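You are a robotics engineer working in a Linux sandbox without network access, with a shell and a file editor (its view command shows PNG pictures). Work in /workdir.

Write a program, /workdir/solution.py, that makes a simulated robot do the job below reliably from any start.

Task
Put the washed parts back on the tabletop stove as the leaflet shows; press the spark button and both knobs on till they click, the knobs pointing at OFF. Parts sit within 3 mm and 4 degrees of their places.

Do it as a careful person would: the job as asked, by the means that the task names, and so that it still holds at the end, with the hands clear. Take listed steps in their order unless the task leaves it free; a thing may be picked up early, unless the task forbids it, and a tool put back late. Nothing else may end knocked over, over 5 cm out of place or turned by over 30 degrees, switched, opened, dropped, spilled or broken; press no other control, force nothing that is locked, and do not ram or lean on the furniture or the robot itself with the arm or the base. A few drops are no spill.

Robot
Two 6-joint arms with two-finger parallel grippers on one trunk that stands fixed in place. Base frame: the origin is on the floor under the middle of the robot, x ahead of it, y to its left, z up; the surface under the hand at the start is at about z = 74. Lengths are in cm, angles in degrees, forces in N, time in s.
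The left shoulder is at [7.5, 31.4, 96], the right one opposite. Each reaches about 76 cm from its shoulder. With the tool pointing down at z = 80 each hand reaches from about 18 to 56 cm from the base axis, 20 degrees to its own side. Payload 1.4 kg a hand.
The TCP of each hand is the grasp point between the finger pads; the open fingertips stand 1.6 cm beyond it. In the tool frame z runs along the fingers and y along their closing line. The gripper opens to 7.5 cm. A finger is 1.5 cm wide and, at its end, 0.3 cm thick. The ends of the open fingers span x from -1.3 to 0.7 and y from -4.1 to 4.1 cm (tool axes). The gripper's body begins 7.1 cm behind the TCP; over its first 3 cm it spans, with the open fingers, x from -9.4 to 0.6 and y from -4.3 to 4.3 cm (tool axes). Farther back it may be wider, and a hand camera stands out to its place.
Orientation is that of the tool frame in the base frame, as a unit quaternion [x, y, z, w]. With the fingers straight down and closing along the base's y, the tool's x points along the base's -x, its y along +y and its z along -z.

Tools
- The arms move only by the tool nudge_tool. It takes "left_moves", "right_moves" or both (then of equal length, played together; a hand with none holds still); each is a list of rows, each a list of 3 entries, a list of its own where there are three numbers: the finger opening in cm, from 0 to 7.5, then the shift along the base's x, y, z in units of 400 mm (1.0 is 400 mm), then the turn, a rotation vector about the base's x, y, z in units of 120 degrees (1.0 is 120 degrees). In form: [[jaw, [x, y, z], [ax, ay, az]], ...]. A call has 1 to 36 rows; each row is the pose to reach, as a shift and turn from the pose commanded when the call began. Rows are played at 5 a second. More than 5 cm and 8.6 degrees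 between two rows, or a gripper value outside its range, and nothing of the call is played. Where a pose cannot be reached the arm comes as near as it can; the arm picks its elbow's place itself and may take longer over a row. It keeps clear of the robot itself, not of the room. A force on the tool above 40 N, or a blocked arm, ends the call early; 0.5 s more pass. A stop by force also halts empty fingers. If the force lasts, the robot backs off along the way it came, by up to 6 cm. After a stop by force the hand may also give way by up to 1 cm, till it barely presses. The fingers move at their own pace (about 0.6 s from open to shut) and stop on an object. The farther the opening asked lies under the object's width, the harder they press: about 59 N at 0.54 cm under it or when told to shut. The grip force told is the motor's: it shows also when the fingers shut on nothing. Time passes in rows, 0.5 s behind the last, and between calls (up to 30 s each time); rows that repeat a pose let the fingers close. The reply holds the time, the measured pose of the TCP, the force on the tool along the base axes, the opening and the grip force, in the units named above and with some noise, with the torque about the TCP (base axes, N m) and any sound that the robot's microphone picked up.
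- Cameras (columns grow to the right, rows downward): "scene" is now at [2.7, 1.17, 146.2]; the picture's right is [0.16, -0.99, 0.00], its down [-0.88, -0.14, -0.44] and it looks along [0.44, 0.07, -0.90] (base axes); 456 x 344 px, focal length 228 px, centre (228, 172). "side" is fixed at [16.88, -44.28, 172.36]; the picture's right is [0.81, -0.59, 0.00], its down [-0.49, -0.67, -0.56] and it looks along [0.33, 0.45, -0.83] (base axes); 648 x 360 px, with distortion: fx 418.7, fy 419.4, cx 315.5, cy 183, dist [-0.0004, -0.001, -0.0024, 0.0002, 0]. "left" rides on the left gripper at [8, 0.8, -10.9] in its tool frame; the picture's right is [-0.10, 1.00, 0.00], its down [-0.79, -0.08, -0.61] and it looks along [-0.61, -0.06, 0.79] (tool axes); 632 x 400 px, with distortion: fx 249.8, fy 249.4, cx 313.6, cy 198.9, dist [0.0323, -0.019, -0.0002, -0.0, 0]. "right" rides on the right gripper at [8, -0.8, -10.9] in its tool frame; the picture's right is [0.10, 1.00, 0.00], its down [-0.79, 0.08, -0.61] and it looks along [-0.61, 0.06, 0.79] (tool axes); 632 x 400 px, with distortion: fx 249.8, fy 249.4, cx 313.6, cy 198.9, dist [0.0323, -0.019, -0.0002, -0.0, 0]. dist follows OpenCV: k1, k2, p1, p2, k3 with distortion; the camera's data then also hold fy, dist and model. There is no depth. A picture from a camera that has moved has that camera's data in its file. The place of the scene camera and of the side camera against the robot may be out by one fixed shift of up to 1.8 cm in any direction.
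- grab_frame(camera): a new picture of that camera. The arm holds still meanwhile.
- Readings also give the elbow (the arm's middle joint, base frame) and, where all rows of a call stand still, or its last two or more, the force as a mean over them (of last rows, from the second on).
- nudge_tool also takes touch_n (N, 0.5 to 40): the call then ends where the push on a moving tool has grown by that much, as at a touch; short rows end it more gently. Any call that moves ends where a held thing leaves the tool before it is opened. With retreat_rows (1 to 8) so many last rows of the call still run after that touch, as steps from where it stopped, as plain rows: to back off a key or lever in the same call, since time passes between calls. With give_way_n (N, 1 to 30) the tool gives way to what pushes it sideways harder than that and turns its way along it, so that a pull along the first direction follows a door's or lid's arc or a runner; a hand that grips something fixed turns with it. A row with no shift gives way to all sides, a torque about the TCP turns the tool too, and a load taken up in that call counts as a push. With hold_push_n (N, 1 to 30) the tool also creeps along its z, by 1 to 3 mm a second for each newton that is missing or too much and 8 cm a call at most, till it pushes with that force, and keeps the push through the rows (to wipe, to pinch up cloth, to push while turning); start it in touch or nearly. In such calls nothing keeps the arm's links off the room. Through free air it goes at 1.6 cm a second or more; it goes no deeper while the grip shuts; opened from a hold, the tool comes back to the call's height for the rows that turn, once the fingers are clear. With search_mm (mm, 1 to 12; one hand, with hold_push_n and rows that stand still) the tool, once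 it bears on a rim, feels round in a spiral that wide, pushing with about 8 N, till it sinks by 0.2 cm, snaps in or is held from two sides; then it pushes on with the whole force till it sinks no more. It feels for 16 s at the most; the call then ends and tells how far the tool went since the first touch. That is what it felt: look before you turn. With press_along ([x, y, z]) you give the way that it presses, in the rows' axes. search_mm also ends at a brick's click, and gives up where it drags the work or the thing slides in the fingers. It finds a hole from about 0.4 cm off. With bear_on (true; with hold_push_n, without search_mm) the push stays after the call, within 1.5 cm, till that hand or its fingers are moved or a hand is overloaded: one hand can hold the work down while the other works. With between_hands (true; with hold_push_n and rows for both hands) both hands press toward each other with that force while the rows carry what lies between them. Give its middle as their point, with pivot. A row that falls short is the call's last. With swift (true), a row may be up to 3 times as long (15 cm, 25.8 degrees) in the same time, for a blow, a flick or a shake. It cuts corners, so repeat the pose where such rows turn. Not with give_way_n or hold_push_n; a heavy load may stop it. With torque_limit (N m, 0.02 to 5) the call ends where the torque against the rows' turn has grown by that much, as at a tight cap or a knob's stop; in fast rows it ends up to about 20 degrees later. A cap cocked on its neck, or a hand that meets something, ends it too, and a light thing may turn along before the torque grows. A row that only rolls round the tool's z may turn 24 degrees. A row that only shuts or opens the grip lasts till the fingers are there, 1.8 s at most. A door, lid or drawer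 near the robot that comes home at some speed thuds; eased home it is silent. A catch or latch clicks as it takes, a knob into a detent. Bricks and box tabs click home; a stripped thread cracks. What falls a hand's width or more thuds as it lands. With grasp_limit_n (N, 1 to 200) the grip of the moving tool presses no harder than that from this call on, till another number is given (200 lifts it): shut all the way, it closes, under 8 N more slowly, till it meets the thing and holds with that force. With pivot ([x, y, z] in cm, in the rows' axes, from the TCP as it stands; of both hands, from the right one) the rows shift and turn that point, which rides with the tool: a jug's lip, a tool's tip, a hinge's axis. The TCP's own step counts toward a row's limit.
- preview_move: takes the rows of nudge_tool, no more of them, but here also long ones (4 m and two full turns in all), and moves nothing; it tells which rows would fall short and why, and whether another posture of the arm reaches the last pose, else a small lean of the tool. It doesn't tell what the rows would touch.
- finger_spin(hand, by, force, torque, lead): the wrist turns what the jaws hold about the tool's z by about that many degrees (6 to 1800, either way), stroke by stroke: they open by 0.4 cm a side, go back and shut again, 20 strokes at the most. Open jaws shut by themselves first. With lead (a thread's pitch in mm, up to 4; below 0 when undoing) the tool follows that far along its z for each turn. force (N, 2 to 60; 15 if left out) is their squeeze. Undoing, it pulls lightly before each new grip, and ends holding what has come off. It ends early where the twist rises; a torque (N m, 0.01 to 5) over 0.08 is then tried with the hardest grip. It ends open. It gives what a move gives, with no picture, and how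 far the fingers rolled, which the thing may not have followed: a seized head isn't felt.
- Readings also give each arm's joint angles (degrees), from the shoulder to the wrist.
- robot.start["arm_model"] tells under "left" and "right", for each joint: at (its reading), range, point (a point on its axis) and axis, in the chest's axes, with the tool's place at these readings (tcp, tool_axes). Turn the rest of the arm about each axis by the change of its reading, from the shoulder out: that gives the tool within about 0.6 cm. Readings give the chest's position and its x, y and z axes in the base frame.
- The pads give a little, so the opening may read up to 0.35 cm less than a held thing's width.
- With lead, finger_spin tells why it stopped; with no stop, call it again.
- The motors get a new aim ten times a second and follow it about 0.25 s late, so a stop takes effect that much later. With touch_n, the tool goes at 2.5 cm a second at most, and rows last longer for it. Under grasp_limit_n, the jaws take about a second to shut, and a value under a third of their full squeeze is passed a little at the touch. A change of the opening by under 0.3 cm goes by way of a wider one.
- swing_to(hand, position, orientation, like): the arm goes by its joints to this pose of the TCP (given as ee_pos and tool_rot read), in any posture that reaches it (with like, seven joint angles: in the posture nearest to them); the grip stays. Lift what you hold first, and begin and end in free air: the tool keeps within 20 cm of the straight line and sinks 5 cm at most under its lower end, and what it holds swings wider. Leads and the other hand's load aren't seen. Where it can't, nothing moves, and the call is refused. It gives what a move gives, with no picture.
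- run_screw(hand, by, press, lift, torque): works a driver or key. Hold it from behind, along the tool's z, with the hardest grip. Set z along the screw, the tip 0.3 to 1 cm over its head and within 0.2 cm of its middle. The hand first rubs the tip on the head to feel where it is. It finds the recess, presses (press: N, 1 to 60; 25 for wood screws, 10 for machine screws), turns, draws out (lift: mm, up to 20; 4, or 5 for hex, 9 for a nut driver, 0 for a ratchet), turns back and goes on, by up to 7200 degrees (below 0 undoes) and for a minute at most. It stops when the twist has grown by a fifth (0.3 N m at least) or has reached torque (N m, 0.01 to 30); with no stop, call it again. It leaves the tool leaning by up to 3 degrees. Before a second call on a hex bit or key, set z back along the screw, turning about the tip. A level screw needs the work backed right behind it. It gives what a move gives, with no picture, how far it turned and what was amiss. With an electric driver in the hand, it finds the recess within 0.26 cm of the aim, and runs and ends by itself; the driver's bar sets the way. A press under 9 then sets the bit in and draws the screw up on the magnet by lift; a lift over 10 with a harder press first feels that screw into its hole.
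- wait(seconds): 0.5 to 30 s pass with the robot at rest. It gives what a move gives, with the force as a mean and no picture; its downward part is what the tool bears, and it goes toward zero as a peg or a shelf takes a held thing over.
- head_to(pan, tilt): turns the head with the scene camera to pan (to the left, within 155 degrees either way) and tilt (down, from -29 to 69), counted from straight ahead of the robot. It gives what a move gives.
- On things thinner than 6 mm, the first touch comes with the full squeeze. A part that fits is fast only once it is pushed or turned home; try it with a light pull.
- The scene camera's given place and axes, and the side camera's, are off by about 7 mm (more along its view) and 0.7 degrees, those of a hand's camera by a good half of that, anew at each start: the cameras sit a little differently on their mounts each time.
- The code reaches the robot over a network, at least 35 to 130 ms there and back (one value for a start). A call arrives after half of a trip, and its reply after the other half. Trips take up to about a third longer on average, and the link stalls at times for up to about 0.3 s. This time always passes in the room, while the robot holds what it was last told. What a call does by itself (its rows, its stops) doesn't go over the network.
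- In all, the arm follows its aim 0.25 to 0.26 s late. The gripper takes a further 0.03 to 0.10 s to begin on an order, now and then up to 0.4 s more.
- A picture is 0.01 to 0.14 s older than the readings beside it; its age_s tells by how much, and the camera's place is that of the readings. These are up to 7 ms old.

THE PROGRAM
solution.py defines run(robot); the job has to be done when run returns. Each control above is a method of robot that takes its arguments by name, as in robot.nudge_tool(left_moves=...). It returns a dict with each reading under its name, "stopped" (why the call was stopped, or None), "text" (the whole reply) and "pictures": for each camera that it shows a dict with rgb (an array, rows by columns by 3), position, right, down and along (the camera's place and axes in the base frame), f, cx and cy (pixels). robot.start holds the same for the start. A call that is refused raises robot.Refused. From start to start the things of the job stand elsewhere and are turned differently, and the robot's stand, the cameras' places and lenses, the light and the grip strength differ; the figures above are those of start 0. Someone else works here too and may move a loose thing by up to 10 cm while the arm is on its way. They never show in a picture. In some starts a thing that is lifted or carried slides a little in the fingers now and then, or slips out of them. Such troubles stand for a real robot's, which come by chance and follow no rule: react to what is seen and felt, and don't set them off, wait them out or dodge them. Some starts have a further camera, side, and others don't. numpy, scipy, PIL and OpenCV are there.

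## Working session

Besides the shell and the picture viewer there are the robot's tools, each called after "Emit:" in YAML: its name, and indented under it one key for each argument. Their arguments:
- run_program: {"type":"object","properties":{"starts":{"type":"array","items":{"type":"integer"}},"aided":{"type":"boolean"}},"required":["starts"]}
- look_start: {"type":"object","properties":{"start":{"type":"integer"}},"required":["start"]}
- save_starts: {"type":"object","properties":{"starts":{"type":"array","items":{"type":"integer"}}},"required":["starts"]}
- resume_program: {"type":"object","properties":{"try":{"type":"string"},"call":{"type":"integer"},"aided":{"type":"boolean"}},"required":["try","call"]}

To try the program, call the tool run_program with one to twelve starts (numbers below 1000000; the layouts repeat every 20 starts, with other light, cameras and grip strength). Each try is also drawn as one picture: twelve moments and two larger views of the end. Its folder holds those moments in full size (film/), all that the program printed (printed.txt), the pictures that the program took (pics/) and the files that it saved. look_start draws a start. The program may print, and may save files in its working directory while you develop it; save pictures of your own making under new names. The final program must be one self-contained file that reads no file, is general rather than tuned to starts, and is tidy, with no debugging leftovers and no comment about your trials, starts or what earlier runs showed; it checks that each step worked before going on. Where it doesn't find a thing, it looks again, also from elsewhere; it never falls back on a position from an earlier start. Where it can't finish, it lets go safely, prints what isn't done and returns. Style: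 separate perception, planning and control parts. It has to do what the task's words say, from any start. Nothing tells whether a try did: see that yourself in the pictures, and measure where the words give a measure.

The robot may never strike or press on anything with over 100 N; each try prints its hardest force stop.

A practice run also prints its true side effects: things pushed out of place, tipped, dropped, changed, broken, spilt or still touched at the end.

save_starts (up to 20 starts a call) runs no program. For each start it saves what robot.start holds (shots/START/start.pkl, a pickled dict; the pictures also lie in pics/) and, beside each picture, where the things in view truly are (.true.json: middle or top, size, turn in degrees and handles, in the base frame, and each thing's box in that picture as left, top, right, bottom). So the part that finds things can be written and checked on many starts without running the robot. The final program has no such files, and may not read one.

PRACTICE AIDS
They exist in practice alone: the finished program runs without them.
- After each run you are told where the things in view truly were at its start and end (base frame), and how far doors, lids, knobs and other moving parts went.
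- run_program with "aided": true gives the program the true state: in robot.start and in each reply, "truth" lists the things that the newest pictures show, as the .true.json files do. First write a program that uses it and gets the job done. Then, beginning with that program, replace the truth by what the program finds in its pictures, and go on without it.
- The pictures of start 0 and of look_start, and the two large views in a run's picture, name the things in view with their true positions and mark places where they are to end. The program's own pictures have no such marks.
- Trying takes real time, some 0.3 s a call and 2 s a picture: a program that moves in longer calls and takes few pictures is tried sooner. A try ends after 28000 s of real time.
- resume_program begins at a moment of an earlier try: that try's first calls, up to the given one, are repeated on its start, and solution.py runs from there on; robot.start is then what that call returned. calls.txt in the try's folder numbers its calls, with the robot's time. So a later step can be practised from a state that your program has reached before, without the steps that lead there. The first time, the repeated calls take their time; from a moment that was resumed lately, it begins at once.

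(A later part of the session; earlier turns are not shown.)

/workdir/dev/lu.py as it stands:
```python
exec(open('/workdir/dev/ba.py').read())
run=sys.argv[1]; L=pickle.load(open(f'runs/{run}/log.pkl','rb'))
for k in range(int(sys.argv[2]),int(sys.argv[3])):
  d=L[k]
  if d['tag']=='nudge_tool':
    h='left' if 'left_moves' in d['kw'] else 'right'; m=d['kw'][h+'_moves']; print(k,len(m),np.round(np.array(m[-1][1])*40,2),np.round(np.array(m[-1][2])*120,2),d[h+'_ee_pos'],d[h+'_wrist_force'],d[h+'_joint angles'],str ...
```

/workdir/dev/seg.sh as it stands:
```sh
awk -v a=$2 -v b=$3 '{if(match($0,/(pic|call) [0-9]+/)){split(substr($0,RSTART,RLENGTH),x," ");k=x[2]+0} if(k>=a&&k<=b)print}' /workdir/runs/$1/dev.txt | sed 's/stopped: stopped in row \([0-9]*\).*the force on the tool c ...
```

Emit:
run_program:
  starts: [50,70,90,110,130,150,76,77,78,79,81,82]
  aided: true

```text
start 50: the program ran to its end; ended at 688 s after 234 calls; force stops 0; side effects: none; picture: runs/025_start50/film.png
truly, at the start (base frame, cm): tabletop stove middle [50.7, 8.0, 78.3], turned -90.0 degrees; drip pan middle [61.9, 48.2, 75.3], turned -89.0 degrees; pan support middle [42.6, 48.0, 77.3], turned -89.0 degrees; large burner head middle [66.0, 33.5, 75.7], turned -89.0 degrees; large flame ring middle [52.2, -17.0, 75.2], turned -122.0 degrees; large burner cap middle [48.0, 33.3, 75.3], turned -89.0 degrees; drip pan middle [73.1, -30.2, 75.1], turned -151.0 degrees; pan support middle [41.4, -33.9, 77.3], turned -87.0 degrees; small burner head middle [68.5, -3.5, 75.1], turned -5.0 degrees; small flame ring middle [57.0, 33.4, 75.2], turned -89.0 degrees; small burner cap middle [43.3, -16.4, 75.3], turned -46.0 degrees; stove knob middle [39.0, 33.3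, 76.0], turned -89.0 degrees; stove knob middle [33.7, -22.9, 76.0], turned -74.0 degrees; spark button middle [50.8, -25.8, 75.6], turned -87.0 degrees; teal draining board middle [52.4, 42.4, 74.3], turned -89.0 degrees; green draining board middle [50.9, -27.6, 74.3], turned -87.0 degrees
truly, at the end (base frame, cm): tabletop stove middle [50.7, 8.0, 78.3], turned -90.0 degrees; drip pan middle [54.0, 17.4, 81.3], turned -161.0 degrees; pan support middle [42.6, 48.0, 77.3], turned -89.0 degrees; large burner head middle [54.0, 17.4, 82.5], turned -90.0 degrees; large flame ring middle [52.2, -17.0, 75.2], turned -122.0 degrees; large burner cap middle [48.0, 33.3, 75.3], turned -89.0 degrees; drip pan middle [53.9, -1.5, 81.3], turned -153.0 degrees; pan support middle [60.6, -23.8, 77.3], turned -83.0 degrees; small burner head middle [71.6, -9.2, 75.1], turned 0.0 degrees; small flame ring middle [57.0, 33.4, 75.2], turned -89.0 degrees; small burner cap middle [43.3, -16.4, 75.3], turned -46.0 degrees; stove knob middle [39.0, 33.3, 76.0], turned -89.0 degrees; stove knob middle [33.7, -22.9, 76.0], turned -74.0 degrees; spark button middle [50.8, -25.8, 75.6], turned -87.0 degrees; teal draining board middle [52.4, 42.4, 74.3], turned -89.0 degrees; green draining board middle [50.9, -27.6, 74.3], turned -87.0 degrees
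[189] the small burner head is out of reach; trying again
[192] the small burner head is out of reach; trying again
[195] the small burner head is out of reach; trying again
[198] the small burner head is out of reach; trying again
[201] the small burner head is out of reach; trying again
[204] the small burner head is out of reach; trying again
[210] the small burner head is out of reach; trying again
[214] the small burner head is out of reach; trying again
[217] the small burner head is out of reach; trying again
[220] the small burner head is out of reach; trying again
[223] the small burner head is out of reach; trying again
[226] the small burner head is out of reach; trying again
[233] the small burner head is out of reach; trying again
[235] Not done: right small burner head, left large flame ring, right small flame ring, left large burner cap, right small burner cap, left pan support, right pan support, left stove knob, right stove knob, spark button.

start 70: the program ran to its end; ended at 744 s after 452 calls; force stops 0; side effects: none; picture: runs/025_start70/film.png
truly, at the start (base frame, cm): tabletop stove middle [50.7, 8.0, 78.3], turned -90.0 degrees; drip pan middle [61.9, 48.2, 75.3], turned -89.0 degrees; pan support middle [42.6, 48.0, 77.3], turned -89.0 degrees; large burner head middle [66.0, 33.5, 75.7], turned -89.0 degrees; large flame ring middle [52.2, -17.0, 75.2], turned -122.0 degrees; large burner cap middle [48.0, 33.3, 75.3], turned -89.0 degrees; drip pan middle [73.1, -30.2, 75.1], turned -151.0 degrees; pan support middle [41.4, -33.9, 77.3], turned -87.0 degrees; small burner head middle [68.5, -3.5, 75.1], turned -5.0 degrees; small flame ring middle [57.0, 33.4, 75.2], turned -89.0 degrees; small burner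 cap middle [43.3, -16.4, 75.3], turned -46.0 degrees; stove knob middle [39.0, 33.3, 76.0], turned -89.0 degrees; stove knob middle [33.7, -22.9, 76.0], turned -74.0 degrees; spark button middle [50.8, -25.8, 75.6], turned -87.0 degrees; green draining board middle [50.9, -27.6, 74.3], turned -87.0 degrees; teal draining board middle [52.4, 42.4, 74.3], turned -89.0 degrees
truly, at the end (base frame, cm): tabletop stove middle [50.7, 8.0, 78.3], turned -90.0 degrees; drip pan middle [54.1, 17.6, 81.3], turned -86.0 degrees; pan support middle [54.0, 17.5, 83.6], turned 180.0 degrees; large burner head middle [54.0, 17.5, 82.5], turned -90.0 degrees; large flame ring middle [54.0, 17.5, 83.6], turned -3.0 degrees; large burner cap middle [54.0, 17.5, 84.4], turned -150.0 degrees; drip pan middle [53.9, -1.5, 81.3], turned -178.0 degrees; pan support middle [53.9, -1.6, 83.6], turned 0.0 degrees; small burner head middle [54.0, -1.4, 82.5], turned 39.0 degrees; small flame ring middle [53.9, -1.4, 83.6], turned -109.0 degrees; small burner cap middle [53.8, -1.5, 84.4], turned -36.0 degrees; stove knob middle [41.2, 17.5, 82.0], turned -89.0 degrees; stove knob middle [41.2, -1.5, 82.0], turned -91.0 degrees; spark button middle [41.2, 8.0, 81.6], turned -37.0 degrees; teal draining board middle [52.4, 42.4, 74.3], turned -89.0 degrees; green draining board middle [50.9, -27.6, 74.3], turned -87.0 degrees
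[453] All parts are in their places.

start 90: the program ran to its end; ended at 388 s after 193 calls; force stops 0; side effects: none; picture: runs/025_start90/film.png
truly, at the start (base frame, cm): tabletop stove middle [50.7, 8.0, 78.3], turned -90.0 degrees; drip pan middle [61.9, 48.2, 75.3], turned -89.0 degrees; pan support middle [42.6, 48.0, 77.3], turned -89.0 degrees; large burner head middle [66.0, 33.5, 75.7], turned -89.0 degrees; large flame ring middle [52.2, -17.0, 75.2], turned -122.0 degrees; large burner cap middle [48.0, 33.3, 75.3], turned -89.0 degrees; drip pan middle [73.1, -30.2, 75.1], turned -151.0 degrees; pan support middle [41.4, -33.9, 77.3], turned -87.0 degrees; small burner head middle [68.5, -3.5, 75.1], turned -5.0 degrees; small flame ring middle [57.0, 33.4, 75.2], turned -89.0 degrees; small burner cap middle [43.3, -16.4, 75.3], turned -46.0 degrees; stove knob middle [39.0, 33.3, 76.0], turned -89.0 degrees; stove knob middle [33.7, -22.9, 76.0], turned -74.0 degrees; spark button middle [50.8, -25.8, 75.6], turned -87.0 degrees; teal draining board middle [52.4, 42.4, 74.3], turned -89.0 degrees; green draining board middle [50.9, -27.6, 74.3], turned -87.0 degrees
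truly, at the end (base frame, cm): tabletop stove middle [50.7, 8.0, 78.3], turned -90.0 degrees; drip pan middle [54.0, 17.6, 81.3], turned -81.0 degrees; pan support middle [42.6, 48.0, 77.3], turned -89.0 degrees; large burner head middle [54.1, 17.5, 82.5], turned -89.0 degrees; large flame ring middle [52.2, -17.0, 75.2], turned -122.0 degrees; large burner cap middle [48.0, 33.3, 75.3], turned -89.0 degrees; drip pan middle [54.0, -1.6, 81.3], turned -167.0 degrees; pan support middle [60.5, -24.5, 77.3], turned -93.0 degrees; small burner head middle [71.1, -11.4, 75.1], turned 5.0 degrees; small flame ring middle [57.0, 33.4, 75.2], turned -89.0 degrees; small burner cap middle [43.3, -16.4, 75.3], turned -46.0 degrees; stove knob middle [39.0, 33.3, 76.0], turned -89.0 degrees; stove knob middle [33.7, -22.9, 76.0], turned -74.0 degrees; spark button middle [50.8, -25.8, 75.6], turned -87.0 degrees; green draining board middle [50.9, -27.6, 74.3], turned -87.0 degrees; stove leaflet middle [86.1, 6.0, 87.3], turned -99.0 degrees
[141] the pan support has slipped from the fingers; trying again
[182] the small burner head cannot be taken as planned; trying again
[183] the small burner head is out of reach; trying again
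[194] the small burner head is not where it was; trying again
[194] the right arm has no free way; trying again
[194] the right arm has no free way; trying again
[194] the right arm has no free way; trying again
[194] the right arm has no free way; trying again
[194] the right arm has no free way; trying again
[194] the right arm has no free way; trying again
[194] the right arm has no free way; trying again
[194] the right arm has no free way; trying again
[194] the right arm has no free way; trying again
[194] the right arm has no free way; trying again
[194] the right arm has no free way; trying again
[194] the right arm has no free way; trying again
[194] Not done: right small burner head, left large flame ring, right small flame ring, left large burner cap, right small burner cap, left pan support, right pan support, left stove knob, right stove knob, spark button.

start 110: the program ran to its end; ended at 780 s after 465 calls; force stops 0; side effects: none; picture: runs/025_start110/film.png
truly, at the start (base frame, cm): tabletop stove middle [50.6, 8.0, 78.3], turned -90.0 degrees; drip pan middle [61.8, 48.2, 75.3], turned -89.0 degrees; pan support middle [42.5, 48.0, 77.3], turned -89.0 degrees; large burner head middle [66.0, 33.5, 75.7], turned -89.0 degrees; large flame ring middle [52.2, -16.9, 75.2], turned -122.0 degrees; large burner cap middle [48.0, 33.4, 75.3], turned -89.0 degrees; drip pan middle [73.1, -30.2, 75.1], turned -151.0 degrees; pan support middle [41.5, -33.9, 77.3], turned -87.0 degrees; small burner head middle [68.5, -3.5, 75.1], turned -5.0 degrees; small flame ring middle [57.0, 33.4, 75.2], turned -89.0 degrees; small burner cap middle [43.3, -16.4, 75.3], turned -46.0 degrees; stove knob middle [39.0, 33.3, 76.0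], turned -89.0 degrees; stove knob middle [33.7, -22.9, 76.0], turned -74.0 degrees; spark button middle [50.8, -25.8, 75.6], turned -87.0 degrees; teal draining board middle [52.4, 42.4, 74.3], turned -89.0 degrees; green draining board middle [50.9, -27.6, 74.3], turned -87.0 degrees
truly, at the end (base frame, cm): tabletop stove middle [50.6, 8.0, 78.3], turned -90.0 degrees; drip pan middle [53.9, 17.5, 81.3], turned -159.0 degrees; pan support middle [54.0, 17.4, 83.6], turned -180.0 degrees; large burner head middle [54.0, 17.5, 82.5], turned -89.0 degrees; large flame ring middle [54.0, 17.5, 83.6], turned -136.0 degrees; large burner cap middle [54.0, 17.5, 84.4], turned -158.0 degrees; drip pan middle [53.9, -1.6, 81.3], turned -169.0 degrees; pan support middle [54.0, -1.5, 83.6], turned 0.0 degrees; small burner head middle [53.9, -1.5, 82.5], turned 58.0 degrees; small flame ring middle [53.9, -1.5, 83.6], turned -109.0 degrees; small burner cap middle [54.0, -1.5, 84.4], turned -46.0 degrees; stove knob middle [41.2, 17.5, 82.0], turned -89.0 degrees; stove knob middle [41.2, -1.5, 82.0], turned -91.0 degrees; spark button middle [41.2, 8.0, 81.6], turned -36.0 degrees; teal draining board middle [52.4, 42.4, 74.3], turned -89.0 degrees; green draining board middle [50.9, -27.6, 74.3], turned -87.0 degrees
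[216] the large flame ring has slipped from the fingers; trying again
[291] the large burner cap has slipped from the fingers; trying again
[466] All parts are in their places.

start 130: the program ran to its end; ended at 607 s after 160 calls; force stops 0; side effects: none; picture: runs/025_start130/film.png
truly, at the start (base frame, cm): tabletop stove middle [50.6, 8.0, 78.3], turned -90.0 degrees; drip pan middle [61.8, 48.2, 75.3], turned -89.0 degrees; pan support middle [42.5, 48.0, 77.3], turned -89.0 degrees; large burner head middle [66.0, 33.5, 75.7], turned -89.0 degrees; large flame ring middle [52.2, -16.9, 75.2], turned -122.0 degrees; large burner cap middle [48.0, 33.4, 75.3], turned -89.0 degrees; drip pan middle [73.1, -30.2, 75.1], turned -151.0 degrees; pan support middle [41.5, -33.9, 77.3], turned -87.0 degrees; small burner head middle [68.5, -3.5, 75.1], turned -5.0 degrees; small flame ring middle [57.0, 33.4, 75.2], turned -89.0 degrees; small burner cap middle [43.3, -16.4, 75.3], turned -46.0 degrees; stove knob middle [39.0, 33.3, 76.0], turned -89.0 degrees; stove knob middle [33.7, -22.9, 76.0], turned -74.0 degrees; spark button middle [50.8, -25.8, 75.6], turned -87.0 degrees; teal draining board middle [52.4, 42.4, 74.3], turned -89.0 degrees; green draining board middle [50.9, -27.6, 74.3], turned -87.0 degrees
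truly, at the end (base frame, cm): tabletop stove middle [50.6, 8.0, 78.3], turned -90.0 degrees; drip pan middle [54.0, 17.6, 81.3], turned -86.0 degrees; pan support middle [42.5, 48.0, 77.3], turned -89.0 degrees; large burner head middle [66.0, 33.5, 75.7], turned -89.0 degrees; large flame ring middle [52.2, -16.9, 75.2], turned -122.0 degrees; large burner cap middle [48.0, 33.4, 75.3], turned -89.0 degrees; drip pan middle [80.2, -35.2, 74.7], turned -154.0 degrees; pan support middle [41.5, -33.9, 77.3], turned -87.0 degrees; small burner head middle [68.5, -3.5, 75.1], turned -5.0 degrees; small flame ring middle [57.0, 33.4, 75.2], turned -89.0 degrees; small burner cap middle [43.3, -16.4, 75.3], turned -46.0 degrees; stove knob middle [39.0, 33.3, 76.0], turned -89.0 degrees; stove knob middle [33.7, -22.9, 76.0], turned -74.0 degrees; spark button middle [50.8, -25.8, 75.6], turned -87.0 degrees; teal draining board middle [52.4, 42.4, 74.3], turned -89.0 degrees; green draining board middle [50.9, -27.6, 74.3], turned -87.0 degrees
[89] the drip pan is not where it was; trying again
[94] the drip pan is out of reach; trying again
[97] the drip pan is out of reach; trying again
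[100] the drip pan is out of reach; trying again
[103] the drip pan is out of reach; trying again
[108] the drip pan is out of reach; trying again
[113] the drip pan is out of reach; trying again
[118] the drip pan is out of reach; trying again
[123] the drip pan is out of reach; trying again
[131] the drip pan is out of reach; trying again
[138] the drip pan is out of reach; trying again
[145] the drip pan is out of reach; trying again
[152] the drip pan is out of reach; trying again
[159] the drip pan is out of reach; trying again
[161] Not done: right drip pan, left large burner head, right small burner head, left large flame ring, right small flame ring, left large burner cap, right small burner cap, left pan support, right pan support, left stove knob, right stove knob, spark button.

start 150: the program ran to its end; ended at 926 s after 531 calls; force stops 0; side effects: none; picture: runs/025_start150/film.png
truly, at the start (base frame, cm): tabletop stove middle [50.7, 8.0, 78.3], turned -90.0 degrees; drip pan middle [61.9, 48.2, 75.3], turned -89.0 degrees; pan support middle [42.6, 48.0, 77.3], turned -89.0 degrees; large burner head middle [66.0, 33.5, 75.7], turned -89.0 degrees; large flame ring middle [52.2, -17.0, 75.2], turned -122.0 degrees; large burner cap middle [48.0, 33.3, 75.3], turned -89.0 degrees; drip pan middle [73.1, -30.2, 75.1], turned -151.0 degrees; pan support middle [41.4, -33.9, 77.3], turned -87.0 degrees; small burner head middle [68.5, -3.5, 75.1], turned -5.0 degrees; small flame ring middle [57.0, 33.4, 75.2], turned -89.0 degrees; small burner cap middle [43.3, -16.4, 75.3], turned -46.0 degrees; stove knob middle [39.0, 33.3, 76.0], turned -89.0 degrees; stove knob middle [33.7, -22.9, 76.0], turned -74.0 degrees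; spark button middle [50.8, -25.8, 75.6], turned -87.0 degrees; teal draining board middle [52.4, 42.4, 74.3], turned -89.0 degrees; green draining board middle [50.9, -27.6, 74.3], turned -87.0 degrees
truly, at the end (base frame, cm): tabletop stove middle [50.7, 8.0, 78.3], turned -90.0 degrees; drip pan middle [54.1, 17.5, 81.3], turned -84.0 degrees; pan support middle [54.1, 17.6, 83.6], turned 180.0 degrees; large burner head middle [54.0, 17.5, 82.5], turned -60.0 degrees; large flame ring middle [54.0, 17.5, 83.6], turned -113.0 degrees; large burner cap middle [54.1, 17.5, 84.4], turned -149.0 degrees; drip pan middle [54.0, -1.6, 81.3], turned -166.0 degrees; pan support middle [53.9, -1.7, 83.6], turned 0.0 degrees; small burner head middle [54.0, -1.4, 82.5], turned 57.0 degrees; small flame ring middle [53.9, -1.4, 83.6], turned -118.0 degrees; small burner cap middle [54.0, -1.4, 84.4], turned -46.0 degrees; stove knob middle [41.2, 17.5, 82.0], turned -88.0 degrees; stove knob middle [41.2, -1.5, 82.0], turned -90.0 degrees; spark button middle [41.2, 8.0, 81.6], turned -36.0 degrees; teal draining board middle [52.4, 42.4, 74.3], turned -89.0 degrees; green draining board middle [50.9, -27.6, 74.3], turned -87.0 degrees
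[158] the large burner head has slipped from the fingers; trying again
[532] All parts are in their places.

start 76: the program ran to its end; ended at 604 s after 387 calls; force stops 0; side effects: none; picture: runs/025_start76/film.png
truly, at the start (base frame, cm): tabletop stove middle [50.7, 8.0, 78.3], turned -90.0 degrees; drip pan middle [60.6, 48.9, 75.3], turned -90.0 degrees; pan support middle [41.3, 48.9, 77.3], turned -90.0 degrees; large burner head middle [64.6, 34.2, 75.7], turned -90.0 degrees; large flame ring middle [73.9, -16.8, 74.6], turned 160.0 degrees; large burner cap middle [46.6, 34.2, 75.3], turned -90.0 degrees; drip pan middle [58.6, -39.6, 75.3], turned 11.0 degrees; pan support middle [40.6, -37.3, 77.3], turned -178.0 degrees; small burner head middle [64.6, -18.2, 75.7], turned -90.0 degrees; small flame ring middle [55.6, 34.2, 75.2], turned -90.0 degrees; small burner cap middle [57.8, -18.6, 75.3], turned 132.0 degrees; stove knob middle [37.6, 34.2, 76.0], turned -90.0 degrees; stove knob middle [33.4, -9.9, 75.4], turned -15.0 degrees; spark button middle [51.3, -20.1, 75.6], turned 1.0 degrees; green draining board middle [51.1, -27.2, 74.3], turned -90.0 degrees; teal draining board middle [51.1, 43.2, 74.3], turned -90.0 degrees
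truly, at the end (base frame, cm): tabletop stove middle [50.7, 8.0, 78.3], turned -90.0 degrees; drip pan middle [54.0, 17.6, 81.3], turned -170.0 degrees; pan support middle [54.1, 17.5, 83.6], turned 180.0 degrees; large burner head middle [54.0, 17.5, 82.5], turned -100.0 degrees; large flame ring middle [54.0, 17.5, 83.6], turned -144.0 degrees; large burner cap middle [54.0, 17.4, 84.4], turned -111.0 degrees; drip pan middle [53.9, -1.6, 81.3], turned 9.0 degrees; pan support middle [54.1, -1.6, 83.6], turned -90.0 degrees; small burner head middle [54.0, -1.4, 82.5], turned -25.0 degrees; small flame ring middle [54.0, -1.4, 83.6], turned -130.0 degrees; small burner cap middle [54.1, -1.5, 84.4], turned 94.0 degrees; stove knob middle [41.2, 17.5, 82.0], turned -89.0 degrees; stove knob middle [41.2, -1.5, 82.0], turned -91.0 degrees; spark button middle [41.2, 8.0, 81.6], turned 40.0 degrees; teal draining board middle [51.1, 43.2, 74.3], turned -90.0 degrees; green draining board middle [51.1, -27.2, 74.3], turned -90.0 degrees
[113] the small burner head is not where it was; trying again
[231] the small burner cap has slipped from the fingers; trying again
[388] All parts are in their places.

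start 77: the program ran to its end; ended at 622 s after 399 calls; force stops 0; side effects: none; picture: runs/025_start77/film.png
truly, at the start (base frame, cm): tabletop stove middle [45.6, 13.0, 78.3], turned -90.0 degrees; drip pan middle [55.6, 53.9, 75.3], turned -90.0 degrees; pan support middle [36.3, 53.9, 77.3], turned -90.0 degrees; large burner head middle [59.6, 39.2, 75.7], turned -90.0 degrees; large flame ring middle [49.5, -14.4, 75.2], turned -90.0 degrees; large burner cap middle [41.6, 39.2, 75.3], turned -90.0 degrees; drip pan middle [63.2, -32.4, 75.3], turned 54.0 degrees; pan support middle [34.6, -33.3, 77.3], turned 82.0 degrees; small burner head middle [70.5, -14.6, 75.1], turned -109.0 degrees; small flame ring middle [50.6, 39.2, 75.2], turned -90.0 degrees; small burner cap middle [29.6, -19.3, 75.3], turned 97.0 degrees; stove knob middle [33.9, 42.9, 76.0], turned -129.0 degrees; stove knob middle [32.1, -11.6, 76.0], turned 143.0 degrees; spark button middle [52.3, -19.7, 75.6], turned 95.0 degrees; teal draining board middle [46.1, 48.2, 74.3], turned -90.0 degrees; green draining board middle [45.1, -23.5, 74.3], turned -90.0 degrees
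truly, at the end (base frame, cm): tabletop stove middle [45.6, 13.0, 78.3], turned -90.0 degrees; drip pan middle [49.0, 22.6, 81.3], turned -176.0 degrees; pan support middle [49.0, 22.6, 83.6], turned -180.0 degrees; large burner head middle [48.9, 22.5, 82.5], turned -163.0 degrees; large flame ring middle [48.9, 22.5, 83.6], turned 76.0 degrees; large burner cap middle [48.9, 22.5, 84.4], turned -120.0 degrees; drip pan middle [49.0, 3.6, 81.3], turned 125.0 degrees; pan support middle [48.9, 3.6, 83.6], turned -180.0 degrees; small burner head middle [49.0, 3.6, 82.5], turned -60.0 degrees; small flame ring middle [49.0, 3.6, 83.6], turned -131.0 degrees; small burner cap middle [49.0, 3.6, 84.4], turned 127.0 degrees; stove knob middle [36.2, 22.5, 82.0], turned -89.0 degrees; stove knob middle [36.2, 3.5, 82.0], turned -88.0 degrees; spark button middle [36.2, 13.0, 81.6], turned 134.0 degrees; teal draining board middle [46.1, 48.2, 74.3], turned -90.0 degrees; green draining board middle [45.1, -23.5, 74.3], turned -90.0 degrees
[91] the large burner head has slipped from the fingers; trying again
[259] the pan support has slipped from the fingers; trying again
[273] the pan support has slipped from the fingers; trying again
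[400] All parts are in their places.

start 78: the program ran to its end; ended at 673 s after 418 calls; force stops 0; side effects: none; picture: runs/025_start78/film.png
truly, at the start (base frame, cm): tabletop stove middle [40.7, 8.0, 78.3], turned -90.0 degrees; drip pan middle [50.6, 48.9, 75.3], turned -90.0 degrees; pan support middle [31.3, 48.9, 77.3], turned -90.0 degrees; large burner head middle [54.6, 34.2, 75.7], turned -90.0 degrees; large flame ring middle [47.0, -15.7, 75.2], turned -173.0 degrees; large burner cap middle [36.6, 34.2, 75.3], turned -90.0 degrees; drip pan middle [59.5, -36.2, 75.2], turned -23.0 degrees; pan support middle [37.8, -41.7, 77.2], turned -161.0 degrees; small burner head middle [62.7, -19.1, 75.1], turned -71.0 degrees; small flame ring middle [45.6, 34.2, 75.2], turned -90.0 degrees; small burner cap middle [40.7, -24.5, 75.3], turned 84.0 degrees; stove knob middle [24.2, 36.9, 76.0], turned 63.0 degrees; stove knob middle [29.0, -15.2, 76.0], turned 67.0 degrees; spark button middle [46.9, -22.2, 75.6], turned 73.0 degrees; green draining board middle [41.1, -27.2, 74.3], turned -90.0 degrees
truly, at the end (base frame, cm): tabletop stove middle [40.7, 8.0, 78.3], turned -90.0 degrees; drip pan middle [44.0, 17.5, 81.3], turned -149.0 degrees; pan support middle [44.0, 17.4, 83.6], turned -180.0 degrees; large burner head middle [44.0, 17.5, 82.5], turned -160.0 degrees; large flame ring middle [44.0, 17.4, 83.6], turned 177.0 degrees; large burner cap middle [44.1, 17.5, 84.4], turned -120.0 degrees; drip pan middle [44.0, -1.5, 81.3], turned 65.0 degrees; pan support middle [43.8, -1.6, 83.6], turned -90.0 degrees; small burner head middle [44.0, -1.4, 82.5], turned -42.0 degrees; small flame ring middle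 [44.0, -1.4, 83.6], turned -140.0 degrees; small burner cap middle [44.0, -1.4, 84.4], turned 104.0 degrees; stove knob middle [31.2, 17.5, 82.0], turned -89.0 degrees; stove knob middle [31.2, -1.5, 82.0], turned -88.0 degrees; spark button middle [31.2, 8.0, 81.6], turned 113.0 degrees; teal draining board middle [41.1, 43.2, 74.3], turned -90.0 degrees; green draining board middle [41.1, -27.2, 74.3], turned -90.0 degrees
[419] All parts are in their places.

start 79: the program ran to its end; ended at 607 s after 380 calls; force stops 0; side effects: none; picture: runs/025_start79/film.png
truly, at the start (base frame, cm): tabletop stove middle [40.6, 12.7, 78.3], turned -90.0 degrees; drip pan middle [50.6, 53.9, 75.3], turned -90.0 degrees; pan support middle [31.3, 53.9, 77.3], turned -90.0 degrees; large burner head middle [54.6, 39.2, 75.7], turned -90.0 degrees; large flame ring middle [42.3, -17.0, 75.2], turned -87.0 degrees; large burner cap middle [24.4, 42.0, 75.3], turned -81.0 degrees; drip pan middle [58.5, -35.9, 75.2], turned -161.0 degrees; pan support middle [31.0, -29.6, 77.3], turned -91.0 degrees; small burner head middle [67.0, -15.2, 75.1], turned 131.0 degrees; small flame ring middle [45.6, 39.2, 75.2], turned -90.0 degrees; small burner cap middle [33.9, -16.5, 75.3], turned -30.0 degrees; stove knob middle [23.1, 33.3, 75.7], turned 2.0 degrees; stove knob middle [27.6, -14.9, 76.0], turned -91.0 degrees; spark button middle [41.0, -22.4, 75.6], turned -91.0 degrees; green draining board middle [40.9, -24.2, 74.3], turned -91.0 degrees; teal draining board middle [41.1, 48.2, 74.3], turned -90.0 degrees
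truly, at the end (base frame, cm): tabletop stove middle [40.6, 12.7, 78.3], turned -90.0 degrees; drip pan middle [43.9, 22.3, 81.3], turned -112.0 degrees; pan support middle [44.0, 22.2, 83.6], turned -180.0 degrees; large burner head middle [43.9, 22.3, 82.5], turned -109.0 degrees; large flame ring middle [43.9, 22.2, 83.6], turned -26.0 degrees; large burner cap middle [44.0, 22.3, 84.4], turned -160.0 degrees; drip pan middle [44.0, 3.3, 81.3], turned -135.0 degrees; pan support middle [44.0, 3.3, 83.6], turned 1.0 degrees; small burner head middle [44.0, 3.2, 82.5], turned 162.0 degrees; small flame ring middle [44.0, 3.3, 83.6], turned -139.0 degrees; small burner cap middle [44.0, 3.3, 84.4], turned -5.0 degrees; stove knob middle [31.1, 22.2, 82.0], turned -89.0 degrees; stove knob middle [31.2, 3.2, 82.0], turned -90.0 degrees; spark button middle [31.2, 12.7, 81.6], turned -40.0 degrees; teal draining board middle [41.1, 48.2, 74.3], turned -90.0 degrees; green draining board middle [40.9, -24.2, 74.3], turned -91.0 degrees
[228] the small burner cap has slipped from the fingers; trying again
[381] All parts are in their places.

start 81: the program ran to its end; ended at 513 s after 340 calls; force stops 0; side effects: none; picture: runs/025_start81/film.png
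truly, at the start (base frame, cm): tabletop stove middle [40.6, 18.0, 78.3], turned -90.0 degrees; drip pan middle [51.4, 57.8, 75.3], turned -91.0 degrees; pan support middle [32.1, 58.0, 77.3], turned -91.0 degrees; large burner head middle [55.3, 43.1, 75.7], turned -91.0 degrees; large flame ring middle [67.5, -12.3, 74.6], turned 30.0 degrees; large burner cap middle [37.3, 43.3, 75.3], turned -91.0 degrees; drip pan middle [54.6, -30.7, 75.3], turned -31.0 degrees; pan support middle [30.4, -31.3, 77.3], turned -16.0 degrees; small burner head middle [52.9, -11.0, 75.7], turned -109.0 degrees; small flame ring middle [46.3, 43.2, 75.2], turned -91.0 degrees; small burner cap middle [41.6, -10.6, 75.3], turned 179.0 degrees; stove knob middle [29.0, 41.9, 76.0], turned 24.0 degrees; stove knob middle [30.4, -7.0, 76.0], turned -152.0 degrees; spark button middle [32.5, -12.5, 75.6], turned -170.0 degrees; green draining board middle [39.8, -17.3, 74.3], turned -88.0 degrees; teal draining board middle [41.9, 52.2, 74.3], turned -91.0 degrees
truly, at the end (base frame, cm): tabletop stove middle [40.6, 18.0, 78.3], turned -90.0 degrees; drip pan middle [43.9, 27.6, 81.3], turned -99.0 degrees; pan support middle [44.0, 27.5, 83.6], turned -180.0 degrees; large burner head middle [43.9, 27.5, 82.5], turned -111.0 degrees; large flame ring middle [44.0, 27.5, 83.6], turned 101.0 degrees; large burner cap middle [44.0, 27.5, 84.4], turned -130.0 degrees; drip pan middle [44.0, 8.4, 81.3], turned -42.0 degrees; pan support middle [44.0, 8.6, 83.6], turned 90.0 degrees; small burner head middle [44.0, 8.6, 82.5], turned -89.0 degrees; small flame ring middle [44.0, 8.7, 83.6], turned -140.0 degrees; small burner cap middle [44.0, 8.7, 84.4], turned -160.0 degrees;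 stove knob middle [31.2, 27.5, 82.0], turned -89.0 degrees; stove knob middle [31.2, 8.5, 82.0], turned -89.0 degrees; spark button middle [31.2, 18.0, 81.6], turned -140.0 degrees; teal draining board middle [41.9, 52.2, 74.3], turned -91.0 degrees; sauced tortilla middle [55.2, -64.6, 75.9]
[341] All parts are in their places.

start 82: the program ran to its end; ended at 574 s after 364 calls; force stops 0; side effects: none; picture: runs/025_start82/film.png
truly, at the start (base frame, cm): tabletop stove middle [45.6, 3.0, 78.3], turned -90.0 degrees; drip pan middle [56.6, 43.4, 75.3], turned -91.0 degrees; pan support middle [37.3, 43.8, 77.3], turned -91.0 degrees; large burner head middle [60.3, 28.6, 75.7], turned -91.0 degrees; large flame ring middle [50.6, -23.2, 75.2], turned -90.0 degrees; large burner cap middle [42.3, 29.0, 75.3], turned -91.0 degrees; drip pan middle [53.8, -42.3, 75.3], turned -76.0 degrees; pan support middle [36.3, -37.9, 77.3], turned -90.0 degrees; small burner head middle [69.5, -27.7, 75.1], turned 7.0 degrees; small flame ring middle [51.3, 28.8, 75.2], turned -91.0 degrees; small burner cap middle [40.6, -26.8, 75.3], turned 33.0 degrees; stove knob middle [30.5, 26.3, 76.0], turned 70.0 degrees; stove knob middle [29.3, -20.7, 76.0], turned -30.0 degrees; spark button middle [46.1, -30.4, 75.6], turned -90.0 degrees; teal draining board middle [47.0, 37.9, 74.3], turned -91.0 degrees; green draining board middle [46.1, -32.2, 74.3], turned -90.0 degrees
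truly, at the end (base frame, cm): tabletop stove middle [45.6, 3.0, 78.3], turned -90.0 degrees; drip pan middle [49.0, 12.5, 81.3], turned -156.0 degrees; pan support middle [49.0, 12.5, 83.6], turned 180.0 degrees; large burner head middle [49.0, 12.5, 82.5], turned -111.0 degrees; large flame ring middle [49.0, 12.5, 83.6], turned -30.0 degrees; large burner cap middle [49.1, 12.5, 84.4], turned -111.0 degrees; drip pan middle [49.0, -6.5, 81.3], turned -49.0 degrees; pan support middle [49.0, -6.5, 83.6], turned 0.0 degrees; small burner head middle [49.0, -6.5, 82.5], turned 37.0 degrees; small flame ring middle [48.9, -6.5, 83.6], turned -131.0 degrees; small burner cap middle [48.9, -6.5, 84.4], turned 54.0 degrees; stove knob middle [36.2, 12.5, 82.0], turned -89.0 degrees; stove knob middle [36.2, -6.5, 82.0], turned -91.0 degrees; spark button middle [36.2, 3.0, 81.6], turned -39.0 degrees; teal draining board middle [47.0, 37.9, 74.3], turned -91.0 degrees; green draining board middle [46.1, -32.2, 74.3], turned -90.0 degrees
[365] All parts are in their places.
```

```bash
cd /workdir && cat dev/s44.py dev/r10.py; for r in 50 90; do echo "--- $r"; grep -n "RAKE" runs/025_start$r/dev.txt; done; sh dev/seg.sh 025_start50 166 193 | cut -c1-170; python dev/lu.py 025_start50 170 185; echo; sh dev/seg.sh 025_start90 176 200 | cut -c1-170 | head -30; python dev/lu.py 025_start90 178 194
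```

```text
exec(open('/workdir/dev/ba.py').read()); exec(open('/workdir/dev/aid.py').read())
import pickle,time
def load_view(L,k):
    n=L[k]['note']; p=dict(L[k]['pictures'][n['hand']]); p['rgb']=cv2.imdecode(p['rgb'],1)
    v=View(p); v.camera=n['camera']; v.screens=[(gripper_shape(n['hand'],n['width']),inverse(n['mount']))]
    sc=Scene(); sc.stove,sc.boards,sc.leaflets=n['stove'],n['boards'],n['leaflets']
    for name,T,pl in n['things']:
        K=BYNAME[name]; P=Part(K,T,K.doubt(1,.1),1.4)
        if pl: P.place=min([q for q in PLACES if q.kind is K],key=lambda q:gap_between(sc.goal(q),T))
        sc.parts.append(P)
    return v,sc,n
if __name__=='__main__':
  L=pickle.load(open('runs/016_start44/log.pkl','rb'))
  for k in (296,298,312,330,332,334,336):
    v,sc,n=load_view(L,k); sc.approached=PLACES[9]; K=SUPPORT
    guess,cov=raised(sc.goal(sc.approached),.4),K.doubt(10,(1,1,.5))
    f=search_pose(v,[(K.shape,pose())],guess,cov,sc.landmarks())
    others=sc.landmarks()
    face=v.colour(carry(f.pose,circle(*K.paint.face)),others); gr=v.colour(carry(f.pose,circle(K.radius+1.2,0)),others)
    print(k,'%.2f/%d'%(f.support,f.seen),f.pose[:3,3],'%.1f %.1f'%(lean_of(f.pose),yaw_of(f.pose)),has_colour(v,K,f.pose,others),face[1:]/face[:-1],face.mean()/gr.mean(),[ (p.merit) for p in fit_parts(v,K,f.pose,cov,others)])
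exec(open('/workdir/dev/r9.py').read().split('cl=gripper')[0].replace("n=pickle","n0=n=pickle"))
import json
n=10; rng=np.random.default_rng(int(sys.argv[1]))
s=pickle.load(open(f'shots/{n}/start.pkl','rb')); T0=json.load(open(f'shots/{n}/pics/000_scene.true.json'))['things']
for rep in range(int(sys.argv[2])):
    sc=Scene(); seed(sc,T0); sc.leaflets=[inverse(LF)]; hands=[Hand(h,s,s['pictures'][h]) for h in HANDS]
    for h in hands:
        h.error.follow(pose(pointing(0),(25,48 if h.name=='left' else -48,100))); h.error.state[:6]+=rng.normal(size=6)*[1,1,1,3,3,3]; h.error.state[9:12]+=rng.normal(size=3)*.3
    part=[p for p in sc.parts if p.kind is SMALL_HEAD][0]; part.pose=shifted(part.pose,rng.normal(size=3)*[.2,.2,.1])
    if len(sys.argv)>3: part.pose[:2,3]=list(map(float,sys.argv[3:5]))
    for p in sc.parts:
        if p.kind in (PAN,LARGE_HEAD): p.pose=sc.goal([q for q in PLACES if q.kind is p.kind][int(p.pose[1,3]<0 and p.kind is PAN)]); p.place=True
    t=time.time()
    print('direct %.1f'%plan_move(sc,hands,part,PLACES[3]).cost,end=' ')
    try: m=plan_rake(sc,hands,part)
    except Mishap as e: print(e); continue
    h=m.hand; T=m.goal@m.grip; P=Posture(h.name,h.error.reading_for(T)); nrm=m.goal[:3,2]
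    print(h.name,m.stroke.round(1),'%.0fs cost %.1f tilt %.0f face %.0f pick %.0f lean %.0f slack %.1f'%(time.time()-t,m.cost,lean_of(m.goal),np.degrees(np.arctan2(-nrm[1],-nrm[0])),180-lean_of(m.pick),180-lean_of(T),P.slack),P.joints.round(0),T[:3,3].round(1),m.goal[:3,3].round(1))
    print('    clear',[round(float(sdf3(carry(shifted(m.goal,m.stroke*u),SUPPORT.shape.cloud)).min()),1) for u in (0,.25,.5,.75,1)],[round(float(sdf3(carry(shifted(T,m.stroke*u),gripper_cloud(h.name,.5)[0])).min()),1) for u in (0,.5,1)])
    h.error.follow(h.error.reading_for(raised(m.pick,2.5))); h.part=m.part; h.hold=inverse(m.grip); h.width=.57
    try: legs=route(sc,h,raised(T,HOVER)); print('    route ok',legs[1][:,2,3].max().round(1))
    except Mishap as e: print('   ',e)
--- 50
152:== RAKE right [ 1.2 -8.9  0. ] cost 12.5 tilt 70 lean 65 pick 40 slack 3.21
--- 90
142:== RAKE right [ -0. -11.   0.] cost 11.2 tilt 60 lean 60 pick 50 slack 3.15
161:== RAKE right [ -0. -11.   0.] cost 11.5 tilt 60 lean 60 pick 50 slack 3.12
pic 166 r 0.81/1123 | n support 0.94,0.94/1291 [ 0.0 -0.0  0.0 | 0.01  0.00 -0.01] at 69.82 -2.20 82.66 l69.2 y-126.2 TRUE [67.9, 0.4] y27.0 t69 z74.1 
pic 168 r 0.77/1103 | n support 0.92,0.92/1371 [-0.0  0.0  0.0 |-0.00 -0.00 -0.00] at 69.96 -2.04 83.17 l69.4 y-126.7 TRUE [68.0, 0.6] y27.0 t69 z74.6 
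pic 173 r 0.87/868 | n support 0.93,0.93/1047 [ 0.1  0.0 -0.0 | 0.00  0.00 -0.01] at 69.75 -2.13 80.91 l69.8 y-127.6 TRUE [67.8, 0.6] y27.0 t70 z72.3 
   LOSE small burner head [69. -4. 74.] 4
   call 177 right {'touch_n': 12} F [2.3, 1.7, -2.2] w 0.57 
   call 178 right {'touch_n': 12} F [-2.1, -0.5, -1.3] w 0.57 
pic 182 r 0.95/16 | n support 0.94,0.94/1387 [ 0.0  0.0  0.1 | 0.00  0.01 -0.00] at 60.51 -24.48 76.87 l1.2 y141.3 TRUE [60.5, -23.8] y-83.0 t1 z76.7 
   call 183 right {'touch_n': 8} F [1.8, -0.1, -1.5] w 0.57 
   jaws 2.37 -> 2.38
pic 186 r 1.00/16 | n support 0.98,0.98/1434 [ 0.1  0.1 -0.8 |-0.18  0.17  0.03] at 60.63 -24.41 74.63 l0.1 y141.6 TRUE [60.6, -23.8] y-83.0 t0 z74.6 
pic 188 r 0.84/756
     admit small burner head m1.41 at 72.0 -10.0 74.0 l0 TRUE [71.6, -9.2] y0.0 t0 z74.0
== right small burner head left cost inf lean 20 twist 0 from [ 72. -10.  74.] direct
!!!! the small burner head is out of reach; trying again
   LOSE small burner head [ 72. -10.  74.] 4
pic 191 r 0.89/1010
     admit small burner head m1.24 at 72.0 -10.0 74.0 l0 TRUE [71.6, -9.2] y0.0 t0 z74.0
== right small burner head left cost inf lean 20 twist 0 from [ 72. -10.  74.] direct
!!!! the small burner head is out of reach; trying again
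   LOSE small burner head [ 72. -10.  74.] 4
170 1 [-0.02  0.02  0.07] [ 0.04 -0.18 -0.01] [63.64, -1.18, 85.93] [0.9, -0.5, -1.9] [39.2, 68.4, 0.0, 53.9, 4.6, 132.5, -63.7] None
171 1 [-0.01 -0.    0.05] [ 0.05 -0.16 -0.03] [63.63, -1.23, 85.93] [1.0, -1.1, -2.4] [39.2, 68.3, 0.0, 54.3, 4.1, 132.7, -63.7] None
172 3 [-0.03  0.03 -2.28] [-0.03 -0.02  0.  ] [63.53, -1.25, 83.66] [-1.2, -2.6, -1.1] [39.3, 70.7, 0.0, 54.9, 1.2, 132.8, -63.7] None
174 1 [ 0.07 -0.07 -0.25] [-0.02 -0.08  0.13] [63.55, -1.29, 83.41] [-1.8, -0.8, -1.7] [39.3, 70.8, 0.0, 55.4, 0.1, 132.8, -63.9] None
175 1 [0.02 0.03 0.06] [-0.03  0.    0.04] [63.55, -1.28, 83.41] [-0.5, -1.1, -1.4] [39.3, 70.8, 0.0, 55.4, 0.1, 132.8, -63.9] None
176 1 [0.02 0.01 0.03] [0.01 0.02 0.03] [63.61, -1.23, 83.52] [-2.2, -1.6, -1.4] [39.3, 70.9, 0.0, 55.2, 0.2, 132.8, -63.9] None
177 20 [ 1.14 -7.71 -0.18] [0.13 0.23 0.02] [64.64, -8.78, 83.12] [2.3, 1.7, -2.2] [32.2, 62.4, 0.0, 74.2, -13.0, 126.7, -68.8] None
178 3 [ 0.21 -1.22  0.05] [ 0.03 -0.04  0.03] [64.8, -10.02, 83.06] [-2.1, -0.5, -1.3] [30.9, 61.4, 0.0, 76.5, -14.7, 125.6, -69.7] None
179 5 [-0.04  0.    5.34] [-0.04  0.24 -0.01] [64.91, -10.13, 88.52] [0.8, 0.3, -2.8] [30.7, 54.7, 0.0, 76.0, -8.0, 125.5, -69.8] None
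180 20 [ -8.14 -10.83  -3.72] [ 73.86 -10.64 -79.48] [56.67, -20.86, 85.42] [1.1, 0.6, -2.3] [17.0, 46.2, 0.0, 71.8, 40.8, 122.0, 46.7] None
181 3 [-0.01  0.01 -4.15] [ 0.16 -0.77  0.53] [56.58, -20.77, 81.42] [-1.4, -0.7, -1.2] [17.1, 48.1, 0.0, 78.1, 31.3, 121.9, 46.3] None
183 6 [ 0.    0.05 -2.3 ] [ 0.08 -0.34  0.4 ] [56.68, -20.71, 79.17] [1.8, -0.1, -1.5] [17.2, 49.9, 0.0, 80.6, 26.1, 121.8, 46.1] None
184 3 [0. 0. 0.] [0. 0. 0.] [57.12, -20.71, 79.42] [-1.6, -0.7, -0.2] [17.1, 50.1, 0.0, 79.7, 26.1, 122.1, 46.2] None

pic 177 r 0.87/1411 | n support 0.96,0.96/1324 [-0.0  0.0 -2.0 | 0.03 -0.36 -0.02] at 61.61 -23.54 74.58 l0.1 y-136.9 TRUE [60.5, -24.5] y-93.0 t0 z74.6 
pic 179 r 0.78/1323
     admit small burner head m1.32 at 72.0 -10.4 74.1 l0 TRUE [71.1, -11.4] y5.0 t0 z74.0
== right small burner head right cost 10.7 lean 48 twist 10 from [ 72.  -10.4  74.1] direct
pic 181 r 0.86/56 | rner head 0.78,0.77/427 [-0.3  0.6 -0.0 |-0.12  0.15 -0.47] at 71.89 -10.27 73.59 l0.6 y-0.0 TRUE [71.1, -11.4] y5.0 t0 z74.0 
!!!! the small burner head cannot be taken as planned; trying again
== right small burner head left cost inf lean 20 twist 0 from [ 71.9 -10.3  73.6] direct
!!!! the small burner head is out of reach; trying again
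   LOSE small burner head [ 71.9 -10.3  73.6] 4
pic 186 r 0.81/1308
     admit small burner head m1.31 at 72.1 -10.4 74.0 l0 TRUE [71.1, -11.4] y5.0 t0 z74.0
== right small burner head right cost 13.4 lean 48 twist 10 from [ 72.1 -10.4  74. ] direct
pic 188 r 0.49/72 | rner head 0.58,0.61/440 [-0.4  0.1 -0.0 |-0.85 -0.29 -0.59] at 71.22 -10.68 73.43 l0.4 y-0.0 TRUE [71.1, -11.4] y5.0 t0 z74.0 
pic 191 r 0.78/150 | rner head 0.33,0.64/293 [ 0.7 -1.6  0.0 | 1.62  1.35  0.28] at 72.84 -9.33 73.70 l1.6 y0.0 TRUE [71.1, -11.4] y5.0 t0 z74.0 
   call 192 right {'touch_n': 10} F [-9.2, -4.6, 18.3] w 6.05 TOUCH 19 None
pic 193 r 0.13/793 DIS | rner head 0.17,0.19/75 [ 0.0  0.0  0.0 | 0.00  0.00  0.00] at 72.84 -9.33 73.70 l1.6 y0.0 TRUE [71.1, -11.4] y5.0 t0 z74.0 NOT THERE
   LOSE small burner head [72.8 -9.3 73.7] 11
!!!! the small burner head is not where it was; trying again
!!!! the right arm has no free way; trying again
!!!! the right arm has no free way; trying again
!!!! the right arm has no free way; trying again
!!!! the right arm has no free way; trying again
!!!! the right arm has no free way; trying again
!!!! the right arm has no free way; trying again
!!!! the right arm has no free way; trying again
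!!!! the right arm has no free way; trying again
!!!! the right arm has no free way; trying again
!!!! the right arm has no free way; trying again
!!!! the right arm has no free way; trying again
!!!! the right arm has no free way; trying again
178 6 [ 5.39 10.77 -1.63] [ -7.89  11.28 -13.47] [63.24, -16.65, 83.98] [1.5, -0.4, 0.0] [11.5, 58.2, 0.0, 53.5, 35.8, 80.0, -16.3] None
180 12 [ 7.54  4.95 -2.51] [  3.66 -12.15 -20.21] [70.72, -11.75, 81.27] [-2.9, -1.1, 0.1] [17.0, 78.5, 0.0, 25.5, 30.1, 96.2, 4.2] None
182 7 [ 0.13 -0.03  2.26] [ 0.05 -0.42 -0.18] [70.98, -11.71, 83.63] [0.8, 0.3, -0.5] [17.0, 79.2, 0.0, 19.2, 34.8, 96.2, 4.1] None
183 2 [0.12 0.06 0.12] [ 0.   -0.32  0.06] [71.25, -11.73, 84.01] [-1.1, 0.4, 0.6] [16.9, 80.1, 0.0, 17.0, 35.5, 96.1, 4.1] None
184 20 [-8.38 -1.42  2.31] [-1.99 11.    4.16] [62.76, -13.15, 85.98] [-2.8, -1.5, -0.4] [17.2, 54.9, 0.0, 56.2, 32.8, 92.9, 2.2] None
185 1 [-2.16 -0.35  0.56] [-0.64  2.91  1.19] [60.62, -13.64, 86.51] [-2.8, -0.8, -1.3] [17.2, 51.3, 0.0, 60.5, 35.1, 92.2, 1.5] None
187 13 [10.04  1.91 -5.45] [  2.42 -12.53  -4.6 ] [70.26, -11.6, 80.68] [-2.3, -1.1, -0.3] [17.1, 79.5, 0.0, 24.2, 31.9, 95.6, 3.9] None
189 20 [-1.12 -1.61  0.26] [ 2.25 -1.75 37.2 ] [69.53, -13.22, 81.47] [2.0, -0.1, -0.1] [9.8, 77.1, 0.0, 27.9, 33.1, 63.3, -26.9] None
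190 11 [-0.14 -0.11 -3.58] [ 0.2  -0.08  2.75] [69.36, -13.25, 77.86] [-4.5, -0.9, 1.2] [9.3, 80.8, 0.0, 28.5, 30.0, 60.6, -29.6] None
192 20 [ 1.63  1.23 -2.4 ] [ 0.68 -1.58 -0.1 ] [71.74, -12.37, 79.95] [-9.2, -4.6, 18.3] [9.5, 87.6, 0.0, 13.4, 31.6, 60.0, -28.9] stopped in row 1
```

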